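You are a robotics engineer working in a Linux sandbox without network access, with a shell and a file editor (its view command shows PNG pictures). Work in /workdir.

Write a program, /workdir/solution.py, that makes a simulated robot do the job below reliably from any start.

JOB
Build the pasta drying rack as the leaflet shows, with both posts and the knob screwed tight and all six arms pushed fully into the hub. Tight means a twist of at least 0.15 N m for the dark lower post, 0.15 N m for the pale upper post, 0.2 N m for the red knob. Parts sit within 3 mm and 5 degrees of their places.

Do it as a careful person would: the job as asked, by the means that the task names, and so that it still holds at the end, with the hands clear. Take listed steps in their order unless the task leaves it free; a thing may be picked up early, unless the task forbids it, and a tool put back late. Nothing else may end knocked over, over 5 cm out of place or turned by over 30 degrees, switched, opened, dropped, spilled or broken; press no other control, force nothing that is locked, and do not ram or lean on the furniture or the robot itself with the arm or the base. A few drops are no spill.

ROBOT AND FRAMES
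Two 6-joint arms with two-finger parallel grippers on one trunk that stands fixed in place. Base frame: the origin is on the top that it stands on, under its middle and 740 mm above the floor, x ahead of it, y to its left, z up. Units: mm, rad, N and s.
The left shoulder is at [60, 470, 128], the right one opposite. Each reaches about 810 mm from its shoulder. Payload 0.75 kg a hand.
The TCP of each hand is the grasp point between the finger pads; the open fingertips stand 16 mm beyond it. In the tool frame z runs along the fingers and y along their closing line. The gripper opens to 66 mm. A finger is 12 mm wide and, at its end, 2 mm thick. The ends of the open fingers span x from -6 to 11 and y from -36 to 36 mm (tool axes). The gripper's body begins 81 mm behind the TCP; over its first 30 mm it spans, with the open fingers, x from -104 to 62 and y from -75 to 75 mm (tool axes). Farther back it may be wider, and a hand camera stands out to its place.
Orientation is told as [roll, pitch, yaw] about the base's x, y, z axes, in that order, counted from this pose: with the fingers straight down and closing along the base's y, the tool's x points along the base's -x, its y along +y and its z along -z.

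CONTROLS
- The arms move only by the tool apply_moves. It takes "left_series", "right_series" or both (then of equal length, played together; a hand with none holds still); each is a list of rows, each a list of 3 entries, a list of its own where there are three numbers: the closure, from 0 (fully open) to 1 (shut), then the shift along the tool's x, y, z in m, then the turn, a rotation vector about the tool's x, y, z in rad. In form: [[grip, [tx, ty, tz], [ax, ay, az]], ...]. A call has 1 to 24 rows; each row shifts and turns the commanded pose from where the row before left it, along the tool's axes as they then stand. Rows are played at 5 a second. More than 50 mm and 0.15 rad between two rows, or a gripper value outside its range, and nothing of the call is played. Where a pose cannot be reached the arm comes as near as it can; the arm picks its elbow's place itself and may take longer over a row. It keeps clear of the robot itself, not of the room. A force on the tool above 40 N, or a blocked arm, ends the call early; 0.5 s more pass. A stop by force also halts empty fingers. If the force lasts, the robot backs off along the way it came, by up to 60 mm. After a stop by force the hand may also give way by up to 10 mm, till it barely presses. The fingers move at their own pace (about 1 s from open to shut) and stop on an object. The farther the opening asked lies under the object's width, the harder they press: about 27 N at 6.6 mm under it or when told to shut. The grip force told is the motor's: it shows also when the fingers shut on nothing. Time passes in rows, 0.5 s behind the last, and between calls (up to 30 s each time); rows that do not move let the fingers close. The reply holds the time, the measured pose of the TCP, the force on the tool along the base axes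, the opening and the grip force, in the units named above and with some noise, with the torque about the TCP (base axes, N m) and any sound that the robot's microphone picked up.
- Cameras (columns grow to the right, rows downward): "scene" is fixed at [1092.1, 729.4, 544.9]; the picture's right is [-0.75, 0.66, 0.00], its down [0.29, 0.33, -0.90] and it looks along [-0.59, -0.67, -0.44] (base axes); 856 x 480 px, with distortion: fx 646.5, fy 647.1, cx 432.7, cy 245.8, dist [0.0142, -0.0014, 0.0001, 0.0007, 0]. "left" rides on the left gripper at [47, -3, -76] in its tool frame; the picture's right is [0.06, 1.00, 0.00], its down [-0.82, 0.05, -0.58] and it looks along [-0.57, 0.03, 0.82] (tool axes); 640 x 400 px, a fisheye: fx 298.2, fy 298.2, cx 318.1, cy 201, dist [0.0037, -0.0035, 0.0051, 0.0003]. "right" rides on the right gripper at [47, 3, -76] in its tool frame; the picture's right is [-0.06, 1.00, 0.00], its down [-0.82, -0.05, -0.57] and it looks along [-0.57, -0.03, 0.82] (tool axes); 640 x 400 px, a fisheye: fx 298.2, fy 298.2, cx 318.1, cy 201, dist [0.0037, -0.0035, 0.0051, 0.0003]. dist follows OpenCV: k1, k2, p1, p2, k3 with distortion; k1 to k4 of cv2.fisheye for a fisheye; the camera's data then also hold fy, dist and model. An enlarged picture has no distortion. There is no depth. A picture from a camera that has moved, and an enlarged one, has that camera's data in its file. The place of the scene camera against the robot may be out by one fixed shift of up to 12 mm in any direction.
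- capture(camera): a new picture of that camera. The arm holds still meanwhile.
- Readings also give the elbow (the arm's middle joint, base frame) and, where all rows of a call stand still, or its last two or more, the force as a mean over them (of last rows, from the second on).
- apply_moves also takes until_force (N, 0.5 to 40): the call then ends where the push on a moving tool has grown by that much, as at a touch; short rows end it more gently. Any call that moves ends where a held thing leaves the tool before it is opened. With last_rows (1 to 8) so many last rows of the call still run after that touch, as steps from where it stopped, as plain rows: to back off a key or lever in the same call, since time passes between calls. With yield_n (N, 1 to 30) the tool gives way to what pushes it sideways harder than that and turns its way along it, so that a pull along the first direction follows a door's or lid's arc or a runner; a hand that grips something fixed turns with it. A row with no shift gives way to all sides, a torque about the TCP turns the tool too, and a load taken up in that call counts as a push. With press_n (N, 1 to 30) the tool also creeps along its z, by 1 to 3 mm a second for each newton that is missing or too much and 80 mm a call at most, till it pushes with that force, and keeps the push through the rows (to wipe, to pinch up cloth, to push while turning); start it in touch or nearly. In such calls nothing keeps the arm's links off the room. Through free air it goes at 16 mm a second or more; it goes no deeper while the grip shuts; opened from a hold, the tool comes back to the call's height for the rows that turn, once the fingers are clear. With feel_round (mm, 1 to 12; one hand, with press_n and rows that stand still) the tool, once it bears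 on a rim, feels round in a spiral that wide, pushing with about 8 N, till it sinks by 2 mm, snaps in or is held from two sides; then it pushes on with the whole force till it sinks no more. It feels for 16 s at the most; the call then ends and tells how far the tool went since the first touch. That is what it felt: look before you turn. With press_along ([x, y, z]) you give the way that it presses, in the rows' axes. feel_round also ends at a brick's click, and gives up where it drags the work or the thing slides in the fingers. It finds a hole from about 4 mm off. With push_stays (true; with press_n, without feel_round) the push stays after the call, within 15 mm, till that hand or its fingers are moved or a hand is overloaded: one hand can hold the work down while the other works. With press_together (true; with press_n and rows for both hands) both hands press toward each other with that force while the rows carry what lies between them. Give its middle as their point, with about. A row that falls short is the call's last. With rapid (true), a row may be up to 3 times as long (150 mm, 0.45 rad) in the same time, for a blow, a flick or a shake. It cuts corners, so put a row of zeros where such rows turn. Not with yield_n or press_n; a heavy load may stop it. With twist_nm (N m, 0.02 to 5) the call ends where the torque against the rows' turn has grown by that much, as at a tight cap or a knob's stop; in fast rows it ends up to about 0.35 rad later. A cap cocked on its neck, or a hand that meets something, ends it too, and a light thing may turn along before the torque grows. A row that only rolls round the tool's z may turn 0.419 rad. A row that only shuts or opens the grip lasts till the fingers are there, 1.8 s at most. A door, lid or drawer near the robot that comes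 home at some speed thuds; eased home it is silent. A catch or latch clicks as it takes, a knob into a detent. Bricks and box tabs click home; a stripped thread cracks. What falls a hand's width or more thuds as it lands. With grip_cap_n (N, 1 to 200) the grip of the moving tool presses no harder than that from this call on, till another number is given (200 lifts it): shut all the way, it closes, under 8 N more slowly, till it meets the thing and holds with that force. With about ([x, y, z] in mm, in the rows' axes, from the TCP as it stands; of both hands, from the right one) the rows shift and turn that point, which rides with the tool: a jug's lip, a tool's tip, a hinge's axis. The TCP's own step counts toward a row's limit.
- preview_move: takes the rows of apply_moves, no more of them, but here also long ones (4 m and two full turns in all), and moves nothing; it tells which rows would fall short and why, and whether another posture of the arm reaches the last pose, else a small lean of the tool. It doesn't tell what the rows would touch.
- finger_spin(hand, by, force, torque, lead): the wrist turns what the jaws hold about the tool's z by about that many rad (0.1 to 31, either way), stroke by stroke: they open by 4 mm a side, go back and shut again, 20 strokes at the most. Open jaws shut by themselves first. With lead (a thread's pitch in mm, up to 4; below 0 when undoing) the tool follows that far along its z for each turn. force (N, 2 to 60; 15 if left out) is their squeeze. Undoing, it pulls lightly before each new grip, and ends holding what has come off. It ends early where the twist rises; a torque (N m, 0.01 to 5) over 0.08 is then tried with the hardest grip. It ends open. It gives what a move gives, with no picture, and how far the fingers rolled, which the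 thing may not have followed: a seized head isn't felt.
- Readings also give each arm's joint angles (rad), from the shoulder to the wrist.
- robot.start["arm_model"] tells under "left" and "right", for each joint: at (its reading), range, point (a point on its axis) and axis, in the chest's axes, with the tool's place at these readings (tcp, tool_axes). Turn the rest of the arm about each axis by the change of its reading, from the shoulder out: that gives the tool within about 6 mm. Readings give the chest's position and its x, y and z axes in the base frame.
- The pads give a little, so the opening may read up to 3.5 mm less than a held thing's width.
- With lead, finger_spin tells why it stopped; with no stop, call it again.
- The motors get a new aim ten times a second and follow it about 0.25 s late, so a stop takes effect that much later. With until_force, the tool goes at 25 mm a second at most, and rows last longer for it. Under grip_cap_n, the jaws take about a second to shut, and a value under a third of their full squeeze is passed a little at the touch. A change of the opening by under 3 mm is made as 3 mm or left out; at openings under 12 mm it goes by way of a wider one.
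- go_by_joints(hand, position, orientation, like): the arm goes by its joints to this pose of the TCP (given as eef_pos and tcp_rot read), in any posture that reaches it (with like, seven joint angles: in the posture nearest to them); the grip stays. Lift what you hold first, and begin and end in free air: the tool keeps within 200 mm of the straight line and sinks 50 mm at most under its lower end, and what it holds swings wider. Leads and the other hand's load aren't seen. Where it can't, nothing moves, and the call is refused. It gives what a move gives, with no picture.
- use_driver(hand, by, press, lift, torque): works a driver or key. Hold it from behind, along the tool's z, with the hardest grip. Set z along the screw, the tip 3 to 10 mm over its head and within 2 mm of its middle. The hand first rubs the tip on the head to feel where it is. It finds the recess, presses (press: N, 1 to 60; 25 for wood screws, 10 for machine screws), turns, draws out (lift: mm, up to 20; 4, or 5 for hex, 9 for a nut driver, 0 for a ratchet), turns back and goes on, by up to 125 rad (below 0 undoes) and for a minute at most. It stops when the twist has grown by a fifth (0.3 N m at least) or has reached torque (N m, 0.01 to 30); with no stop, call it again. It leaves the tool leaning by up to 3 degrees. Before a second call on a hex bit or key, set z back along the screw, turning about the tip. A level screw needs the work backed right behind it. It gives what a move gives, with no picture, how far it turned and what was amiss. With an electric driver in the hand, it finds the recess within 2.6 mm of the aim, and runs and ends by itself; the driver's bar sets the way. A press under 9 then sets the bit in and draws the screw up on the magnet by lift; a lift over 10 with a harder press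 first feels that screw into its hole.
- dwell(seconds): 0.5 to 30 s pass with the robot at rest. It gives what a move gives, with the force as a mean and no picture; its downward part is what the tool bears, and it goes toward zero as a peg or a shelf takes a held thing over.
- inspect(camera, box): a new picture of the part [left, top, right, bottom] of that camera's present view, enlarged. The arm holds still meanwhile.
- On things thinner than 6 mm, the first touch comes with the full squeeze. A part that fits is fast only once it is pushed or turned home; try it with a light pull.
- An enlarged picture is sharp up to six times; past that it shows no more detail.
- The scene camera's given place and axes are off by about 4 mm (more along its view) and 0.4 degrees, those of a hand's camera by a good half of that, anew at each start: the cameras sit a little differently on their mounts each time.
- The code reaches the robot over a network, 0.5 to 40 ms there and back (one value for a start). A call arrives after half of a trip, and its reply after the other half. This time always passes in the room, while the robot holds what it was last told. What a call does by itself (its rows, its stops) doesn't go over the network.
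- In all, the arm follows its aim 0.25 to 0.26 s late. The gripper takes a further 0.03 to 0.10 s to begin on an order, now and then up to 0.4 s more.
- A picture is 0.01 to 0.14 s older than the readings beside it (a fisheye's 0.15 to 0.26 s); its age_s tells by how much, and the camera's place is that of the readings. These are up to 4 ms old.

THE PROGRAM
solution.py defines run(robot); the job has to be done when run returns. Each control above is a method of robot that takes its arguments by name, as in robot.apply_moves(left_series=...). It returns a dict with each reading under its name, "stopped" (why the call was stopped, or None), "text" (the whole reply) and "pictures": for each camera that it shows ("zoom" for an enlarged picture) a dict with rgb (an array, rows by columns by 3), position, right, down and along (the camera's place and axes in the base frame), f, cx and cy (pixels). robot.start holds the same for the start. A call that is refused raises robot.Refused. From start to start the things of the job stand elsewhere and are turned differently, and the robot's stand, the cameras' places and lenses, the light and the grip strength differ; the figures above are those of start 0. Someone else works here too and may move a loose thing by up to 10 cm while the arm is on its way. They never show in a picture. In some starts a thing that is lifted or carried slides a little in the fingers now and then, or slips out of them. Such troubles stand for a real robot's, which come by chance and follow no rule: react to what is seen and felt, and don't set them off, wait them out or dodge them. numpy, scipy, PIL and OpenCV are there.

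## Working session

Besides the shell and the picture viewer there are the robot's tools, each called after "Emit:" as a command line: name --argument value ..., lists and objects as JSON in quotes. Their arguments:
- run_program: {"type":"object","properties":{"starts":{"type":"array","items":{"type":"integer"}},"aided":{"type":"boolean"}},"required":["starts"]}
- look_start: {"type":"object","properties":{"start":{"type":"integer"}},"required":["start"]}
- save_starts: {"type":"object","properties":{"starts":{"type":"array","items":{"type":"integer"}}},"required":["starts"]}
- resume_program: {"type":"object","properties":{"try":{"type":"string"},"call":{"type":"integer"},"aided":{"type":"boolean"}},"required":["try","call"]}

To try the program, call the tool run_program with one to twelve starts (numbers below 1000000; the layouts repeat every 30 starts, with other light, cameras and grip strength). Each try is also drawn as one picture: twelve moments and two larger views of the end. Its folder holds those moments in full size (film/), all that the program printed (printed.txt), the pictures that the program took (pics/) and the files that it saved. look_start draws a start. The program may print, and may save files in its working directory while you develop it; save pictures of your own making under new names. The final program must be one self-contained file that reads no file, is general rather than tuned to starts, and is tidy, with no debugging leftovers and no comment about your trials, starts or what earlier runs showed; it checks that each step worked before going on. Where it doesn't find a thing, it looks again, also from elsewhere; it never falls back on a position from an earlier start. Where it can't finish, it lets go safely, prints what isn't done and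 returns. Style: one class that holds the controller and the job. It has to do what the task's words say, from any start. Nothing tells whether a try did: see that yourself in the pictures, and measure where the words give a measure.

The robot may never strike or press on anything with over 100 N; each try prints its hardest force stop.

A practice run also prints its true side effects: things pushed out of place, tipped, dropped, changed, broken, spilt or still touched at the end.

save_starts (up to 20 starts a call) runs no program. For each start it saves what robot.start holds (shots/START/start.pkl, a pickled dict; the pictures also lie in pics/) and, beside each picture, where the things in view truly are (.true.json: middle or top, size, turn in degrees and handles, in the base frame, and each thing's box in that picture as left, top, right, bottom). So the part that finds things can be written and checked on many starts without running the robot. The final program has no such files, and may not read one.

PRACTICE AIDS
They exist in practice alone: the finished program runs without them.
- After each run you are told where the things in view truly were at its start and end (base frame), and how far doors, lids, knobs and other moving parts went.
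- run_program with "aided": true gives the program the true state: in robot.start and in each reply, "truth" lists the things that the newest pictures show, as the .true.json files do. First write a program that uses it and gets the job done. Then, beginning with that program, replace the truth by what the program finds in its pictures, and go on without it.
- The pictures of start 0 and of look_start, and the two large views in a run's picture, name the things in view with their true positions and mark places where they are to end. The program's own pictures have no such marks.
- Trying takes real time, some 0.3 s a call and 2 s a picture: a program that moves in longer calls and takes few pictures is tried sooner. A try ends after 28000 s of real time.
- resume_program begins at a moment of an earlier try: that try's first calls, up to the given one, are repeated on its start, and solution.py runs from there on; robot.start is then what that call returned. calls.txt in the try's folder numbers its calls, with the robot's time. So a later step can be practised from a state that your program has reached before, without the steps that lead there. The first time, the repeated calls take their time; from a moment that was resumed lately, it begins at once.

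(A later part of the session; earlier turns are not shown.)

```bash
cd /workdir; sed -n 125,269p src/d_fit.py; cat src/g_find.py
```

```text
    return result


def pixel_rows(belief, seen, normal):
    """The outline's pixels as the belief now has them, and how far each unknown moves them along the normals."""
    camera = chained(seen.view.links)
    world = apply(chained(seen.body.links), seen.point)
    local = apply(inv(camera), world)
    pixel = to_pixels(seen.view, local)
    slope = np.column_stack([((to_pixels(seen.view, local + 0.01 * e) - pixel) * normal).sum(1) / 0.01
                             for e in np.eye(3)]) @ camera[:3, :3].T
    return pixel, sensitivity(belief, seen.body.links, world, slope) - sensitivity(belief, seen.view.links, world, slope)


def thinned(seen, count):
    """At most about count points of an outline's rim, with the rarer directions favoured."""
    use = np.flatnonzero(seen.rim & (seen.material != "steel"))
    if len(use) > count:
        crowd = (np.abs(seen.normal[use] @ seen.normal[use].T) > 0.9).sum(1) ** -0.5
        use = use[np.unique(np.searchsorted(np.cumsum(crowd), (np.arange(count) + 0.5) / count * crowd.sum()))]
    return Record(view=seen.view, body=seen.body, scale=seen.scale, point=seen.point[use], normal=seen.normal[use],
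                  material=seen.material[use])


def search(belief, group):
    """Tries many states of the belief, along the few directions in which it leaves the outlines of one view most in
    doubt, for the one that best lays them on their colours. Returns that as rough matches, and how good it is."""
    group = [seen for seen in (thinned(seen, max(24, 110 // len(group))) for seen in group) if len(seen.point) >= 6]
    if not group:
        return [], 0.0
    parts = [[pixel_rows(belief, seen, axis) for axis in np.eye(2)] for seen in group]
    pixel = np.vstack([across[0] for across, _ in parts])
    rows = np.vstack([np.stack([across[1], down[1]], 1) for across, down in parts]).reshape(2 * len(pixel), -1)
    sizes, modes = np.linalg.eigh(rows @ belief.covariance @ rows.T)
    modes = (modes[:, -5:] * np.sqrt(np.maximum(sizes[-5:], 0))).T.reshape(5, -1, 2)
    doubt = np.sqrt((modes ** 2).sum((0, 2)).mean())
    if doubt < 1.5:
        return [], 0.0
    normal, material = (np.concatenate([getattr(seen, name) for seen in group]) for name in ("normal", "material"))
    thickness = np.concatenate([np.full(len(seen.point), THICKNESS[seen.body.kind] * seen.scale) for seen in group])
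    chance = np.random.default_rng(0)
    tried = np.zeros((1, 5))
    for width, count in ((1.4, int(np.clip(12 * doubt ** 2, 200, 2500))), (0.4, 400), (0.15, 250), (0.05, 150)):
        tried = np.vstack([tried, tried[np.arange(count) % len(tried)] + chance.normal(0, width, (count, 5))])
        at = pixel[:, None] + np.tensordot(tried, modes, 1).swapaxes(0, 1)
        depth = (normal * np.clip(np.minimum(0.5 * width * doubt, thickness), 1.5, None)[:, None])[:, None]
        gain = material_chance(group[0].view, material, at - depth) - material_chance(group[0].view, material, at + depth)
        score = gain.mean(0) - 0.003 * (tried ** 2).sum(1)
        tried = tried[np.argsort(-score)[:max(2, int(12 * width))]]
    targets = np.split(pixel + np.tensordot(tried[0], modes, 1), np.cumsum([len(seen.point) for seen in group])[:-1])
    matches = []
    for seen, target in zip(group, targets):
        noise = np.hypot(1.5, 0.12 * doubt)
        matches += [Record(view=seen.view, body=seen.body, point=seen.point, target=target, slack=4 * doubt + 6,
                           normal=np.tile(axis, (len(target), 1)), weight=np.full(len(target), 2 / len(pixel) / noise ** 2))
                    for axis in np.eye(2)]
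    return (matches if score.max() > 0.1 else []), float(score.max())


def find_edges(seen, span):
    """For each outline point the offset along its normal to the likeliest edge, and how sure that is."""
    steps = np.arange(-span - 4, span + 4.01, 0.5)
    line = seen.pixel[:, None] + seen.normal[:, None] * steps[:, None]
    tones = sum(sample(seen.view.tones, line + seen.along[:, None] * k) for k in (-1.5, 0, 1.5)) / 3
    own = material_chance(seen.view, seen.material, line)
    slope = norm(tones[:, 9:-7] - tones[:, 7:-9], axis=2)
    within, beyond = ((own[:, a:a + slope.shape[1]] + own[:, b:b + slope.shape[1]]) / 2 for a, b in ((1, 4), (12, 15)))
    covered = sample(seen.view.chance["black"], line[:, 3:3 + slope.shape[1]]) * (seen.body.kind != "finger")
    beyond = np.where(seen.rim[:, None], 1 - 0.8 * beyond, 0.3 + 0.7 * beyond)
    offsets = steps[8:-8]
    quality = slope ** 2 / (slope ** 2 + 0.035 ** 2) * np.minimum(0.15 + 1.5 * within, 1) * beyond * (1 - 0.8 * covered)
    quality[:, 1:-1] *= (slope[:, 1:-1] >= slope[:, 2:]) & (slope[:, 1:-1] >= slope[:, :-2])
    quality[:, [0, -1]] = 0
    pick = np.clip((quality * slope ** 0.3 * np.exp(-(offsets / span) ** 2)).argmax(1), 1, len(offsets) - 2)
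    rows = np.arange(len(pick))
    left, mid, right = (slope[rows, pick + k] for k in (-1, 0, 1))
    refined = np.clip(0.25 * (right - left) / np.maximum(2 * mid - left - right, 1e-6), -0.25, 0.25)
    return offsets[pick] + refined, quality[rows, pick] * np.where(seen.material == "steel", 0.5, 1.0)


def solve(belief, prior, drift, matches, rounds=3):
    """Moves the links so that outline points meet their edges (robust Gauss-Newton); returns their drift."""
    for _ in range(rounds):
        information, pull = np.zeros_like(prior[1]), np.zeros(len(drift))
        for seen in matches:
            pixel, rows = pixel_rows(belief, seen, seen.normal)
            miss = ((seen.target - pixel) * seen.normal).sum(1)
            weight = seen.weight / (1 + (miss / seen.slack) ** 2) ** 2
            information += rows.T @ (rows * weight[:, None])
            pull += rows.T @ (weight * miss)
        posterior = np.linalg.solve(np.eye(len(drift)) + prior[1] @ information, prior[1])
        drift = posterior @ (pull + information @ drift)
        restore(belief, prior, drift)
        belief.covariance = (posterior + posterior.T) / 2
    return drift


def fit(belief, views, bodies, others=(), spans=(3.0, 1.6, 0.8, 0.4, 0.0)):
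    """Updates the belief from the bodies' outlines in the views. Each body gets its support: how many of its
    outline's points were found, and how many lay open to view. The others only hide things."""
    everything = list(bodies) + [b for b in others if not any(b is body for body in bodies)]

    def outlines():
        for body in everything:
            body.at = chained(body.links)
        found = (visible_outline(view, body, everything) for view in views for body in bodies)
        return [seen for seen in found if seen is not None]

    prior, drift, rough = snapshot(belief), np.zeros(len(belief.covariance)), []
    for together in (True, False, False) if len(bodies) > 1 else (False, False):
        found = outlines()
        groups = [[seen for seen in found if seen.view is view] for view in views] if together else [[s] for s in found]
        fresh = [match for group in groups if group for match in search(belief, group)[0]]
        rough = [old for old in rough if not any(m.view is old.view and m.body is old.body for m in fresh)] + fresh
        if fresh:
            drift = solve(belief, prior, drift, rough)
        for item in (body.links[-1] for body in bodies if together and body.links[-1].belief is belief):
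            belief.covariance[item.index, item.index] += prior[1][item.index, item.index]
    for level, span in enumerate(spans):
        matches = outlines()
        for seen in matches:
            reach = np.ceil(min(max(span * seen.scale, 1 + len(spans) - level), 16.0))
            seen.offset, seen.quality = find_edges(seen, reach)
            seen.target = seen.pixel + seen.normal * seen.offset[:, None]
            noise = np.hypot(0.3, ROUGHNESS.get(seen.body.kind, 0.1) * seen.scale) + 0.25 * (reach - 2)
            seen.slack = max(0.8 * reach, 2.5 * noise)
            seen.weight = seen.quality * min(1.0, 30 / len(seen.pixel)) / noise ** 2
        drift = solve(belief, prior, drift, matches)
    for body in everything:
        body.at = chained(body.links)
    for body in bodies:
        body.support = np.zeros((len(views), 2))
    for seen in matches:
        pixel = project(seen.view, chained(seen.view.links), apply(seen.body.at, seen.point))
        miss = ((seen.target - pixel) * seen.normal).sum(1)
        good = (seen.quality > 0.3) & (np.abs(miss) < max(1.3, (0.3 + ROUGHNESS.get(seen.body.kind, 0.1)) * seen.scale))
        open_to_view = (sample(seen.view.chance["black"], pixel - 3 * seen.normal) < 0.5) | (seen.body.kind == "finger")
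        index = [view is seen.view for view in views].index(True)
        seen.body.support[index] = good.sum(), ((open_to_view & seen.rim & (seen.material != "steel")) | good).sum()


def confirmed(body):
    """Whether at least one view of the last fit bore the body out."""
    good, shown = body.support.T
    return bool(((good >= 14) & (good > 0.6 * shown)).any())

# ---------------------------------------------------------------- finding things on the table

# The stretch of the table (x from, x to, y to either side) in which each kind is sought.
GROUNDS = {"foot": (330, 680, 280), "tray": (400, 640, 480), "leaflet": (220, 380, 240)}
TABLE = (170, 674, 476)


def resting_poses(kind):
    """The poses in which a thing can rest on the table, with its middle over the origin."""
    low, high, _ = SPAN[kind]
    if kind in ("tray", "leaflet"):
        return [pose(r=turn(EZ * rad(a))) for a in (range(-42, 43, 6) if kind == "tray" else range(-20, 21, 4))]
    spins = [turn(EZ * rad(a)) for a in (range(0, 60, 15) if kind == "hub" else [0])]
    poses = [pose(r=r) for r in spins if kind != "arm"]
    if kind in ("knob", "hub"):
        poses += [pose(EZ * high, r @ DOWN) for r in spins]
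    if kind != "foot":
        height, step = {"dark": (16.5, 12), "pale": (14.2, 10), "knob": (17, 30), "hub": (30, 20), "arm": (6, 6)}[kind]
        for way in (heading(rad(a)) for a in range(0, 180 if kind == "arm" else 360, step)):
            poses.append(pose(EZ * height - way * (low + high) / 2, frame(way, EZ)))
    return poses


def floor_under(bodies, point):
    return max([TRAY_FLOOR for b in bodies if b.kind == "tray" and tray_distance(apply(inv(b.at), point)) < 0], default=0.0)


def allow_for_rest(body, shift):
    """Makes a newly found thing as unsure as its way of resting leaves it."""
    upright = abs(body.at[2, 2]) > 0.9
    spin = 0 if upright and body.kind not in ("hub", "tray", "leaflet") else 5
    lift = 5.0 if not upright else 0.8 if body.kind == "leaflet" else 0.3
    blur(body.links[-1], (shift, shift, lift), (lift, lift, spin), about=middle(body))


def unclaimed(view, kind, known):
    """The chance of a kind's colour at each pixel, but for where known things of that colour or the leaflet are."""
    chance, camera = view.chance[COLOUR_OF[kind]].copy(), chained(view.links)
    for body in known:
        if COLOUR_OF[body.kind] == COLOUR_OF[kind] or body.kind == "leaflet":
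            edge = apply(body.at, outline(body.kind, apply(inv(body.at), camera[:3, 3]), 6.0).point)
            if (unit(edge - camera[:3, 3]) @ camera[:3, 2]).min() > 0.1:
                hull = cv2.convexHull(project(view, camera, edge).round().astype(np.int32))
                cv2.fillConvexPoly(chance, hull, 0.15)
    return chance


def sweep(view, kind, known):
    """Lays a kind's outline, in each resting pose, wherever a view shows its colour. Returns (score, pose) pairs."""
    camera, chance = chained(view.links), unclaimed(view, kind, known)
    start, end, side = GROUNDS.get(kind, TABLE)
    cell, step = 56.0, 0.8 * min(THICKNESS[kind], 10)
    shifts = np.mgrid[-cell / 2:cell / 2:step, -cell / 2:cell / 2:step, 0:1].reshape(3, -1).T
    poses, found = resting_poses(kind), []
    for place in np.mgrid[start:end + cell / 2:cell, -side:side + cell / 2:cell, 0:1].reshape(3, -1).T:
        place = place + EZ * floor_under(known, place) * (kind not in GROUNDS)
        centres = project(view, camera, place + shifts + EZ * 15)
        tinted = sample(chance, centres) * in_picture(view, centres) > 0.5
        if unit(place - camera[:3, 3]) @ camera[:3, 2] < 0.4 or tinted.sum() * step ** 2 < 130:
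            continue
        for at in (shifted(rest, place) for rest in poses):
            body = part(kind, link(at))
            seen = visible_outline(view, body, [body], 9.0)
            if seen is None or seen.share < 0.3:
                continue
            seen = thinned(seen, 40)
            world = apply(at, seen.point)
            pixel = project(view, camera, world)
            slopes = [(project(view, camera, world + 14 * e) - project(view, camera, world - 14 * e)) / 28 for e in (EX, EY)]
            at_shifts = pixel + np.tensordot(shifts[:, :2], np.array(slopes), 1)
            depth = seen.normal * max(0.6 * min(THICKNESS[kind], 10) * seen.scale, 1.5)
            gain = (sample(chance, at_shifts - depth) - sample(chance, at_shifts + depth)) * in_picture(view, at_shifts)
            score = gain.sum(1) / max(len(pixel), 20)
            found.append((score.max(), shifted(at, shifts[score.argmax()])))
    return [pair for pair in found if pair[0] > 0.18]


def guesses(views, kind, known, count):
    """The likeliest different poses of a thing of this kind."""
    best = []
    for _, at in sorted((pair for view in views for pair in sweep(view, kind, known)), key=lambda pair: -pair[0]):
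        if len(best) < count and all(norm(at[:3, 3] - old[:3, 3]) > min(0.5 * bound(kind), 25) or at[:3, 2] @ old[:3, 2] < 0.85
                                     for old in best):
            best.append(at)
    return best


def colour_gain(view, body, known):
    """By how much a body's colour is likelier just within its outline than just beyond, and over how many points."""
    seen = visible_outline(view, body, [body, *known])
    if seen is None:
        return 0.0, 0
    use = seen.rim & (seen.material != "steel")
    depth = seen.normal[use] * max(2.5 * seen.scale, 2.0)
    within, beyond = (material_chance(view, seen.material[use], seen.pixel[use] + side * depth) for side in (-1, 1))
    return float((within - beyond).sum()), use.sum()
```

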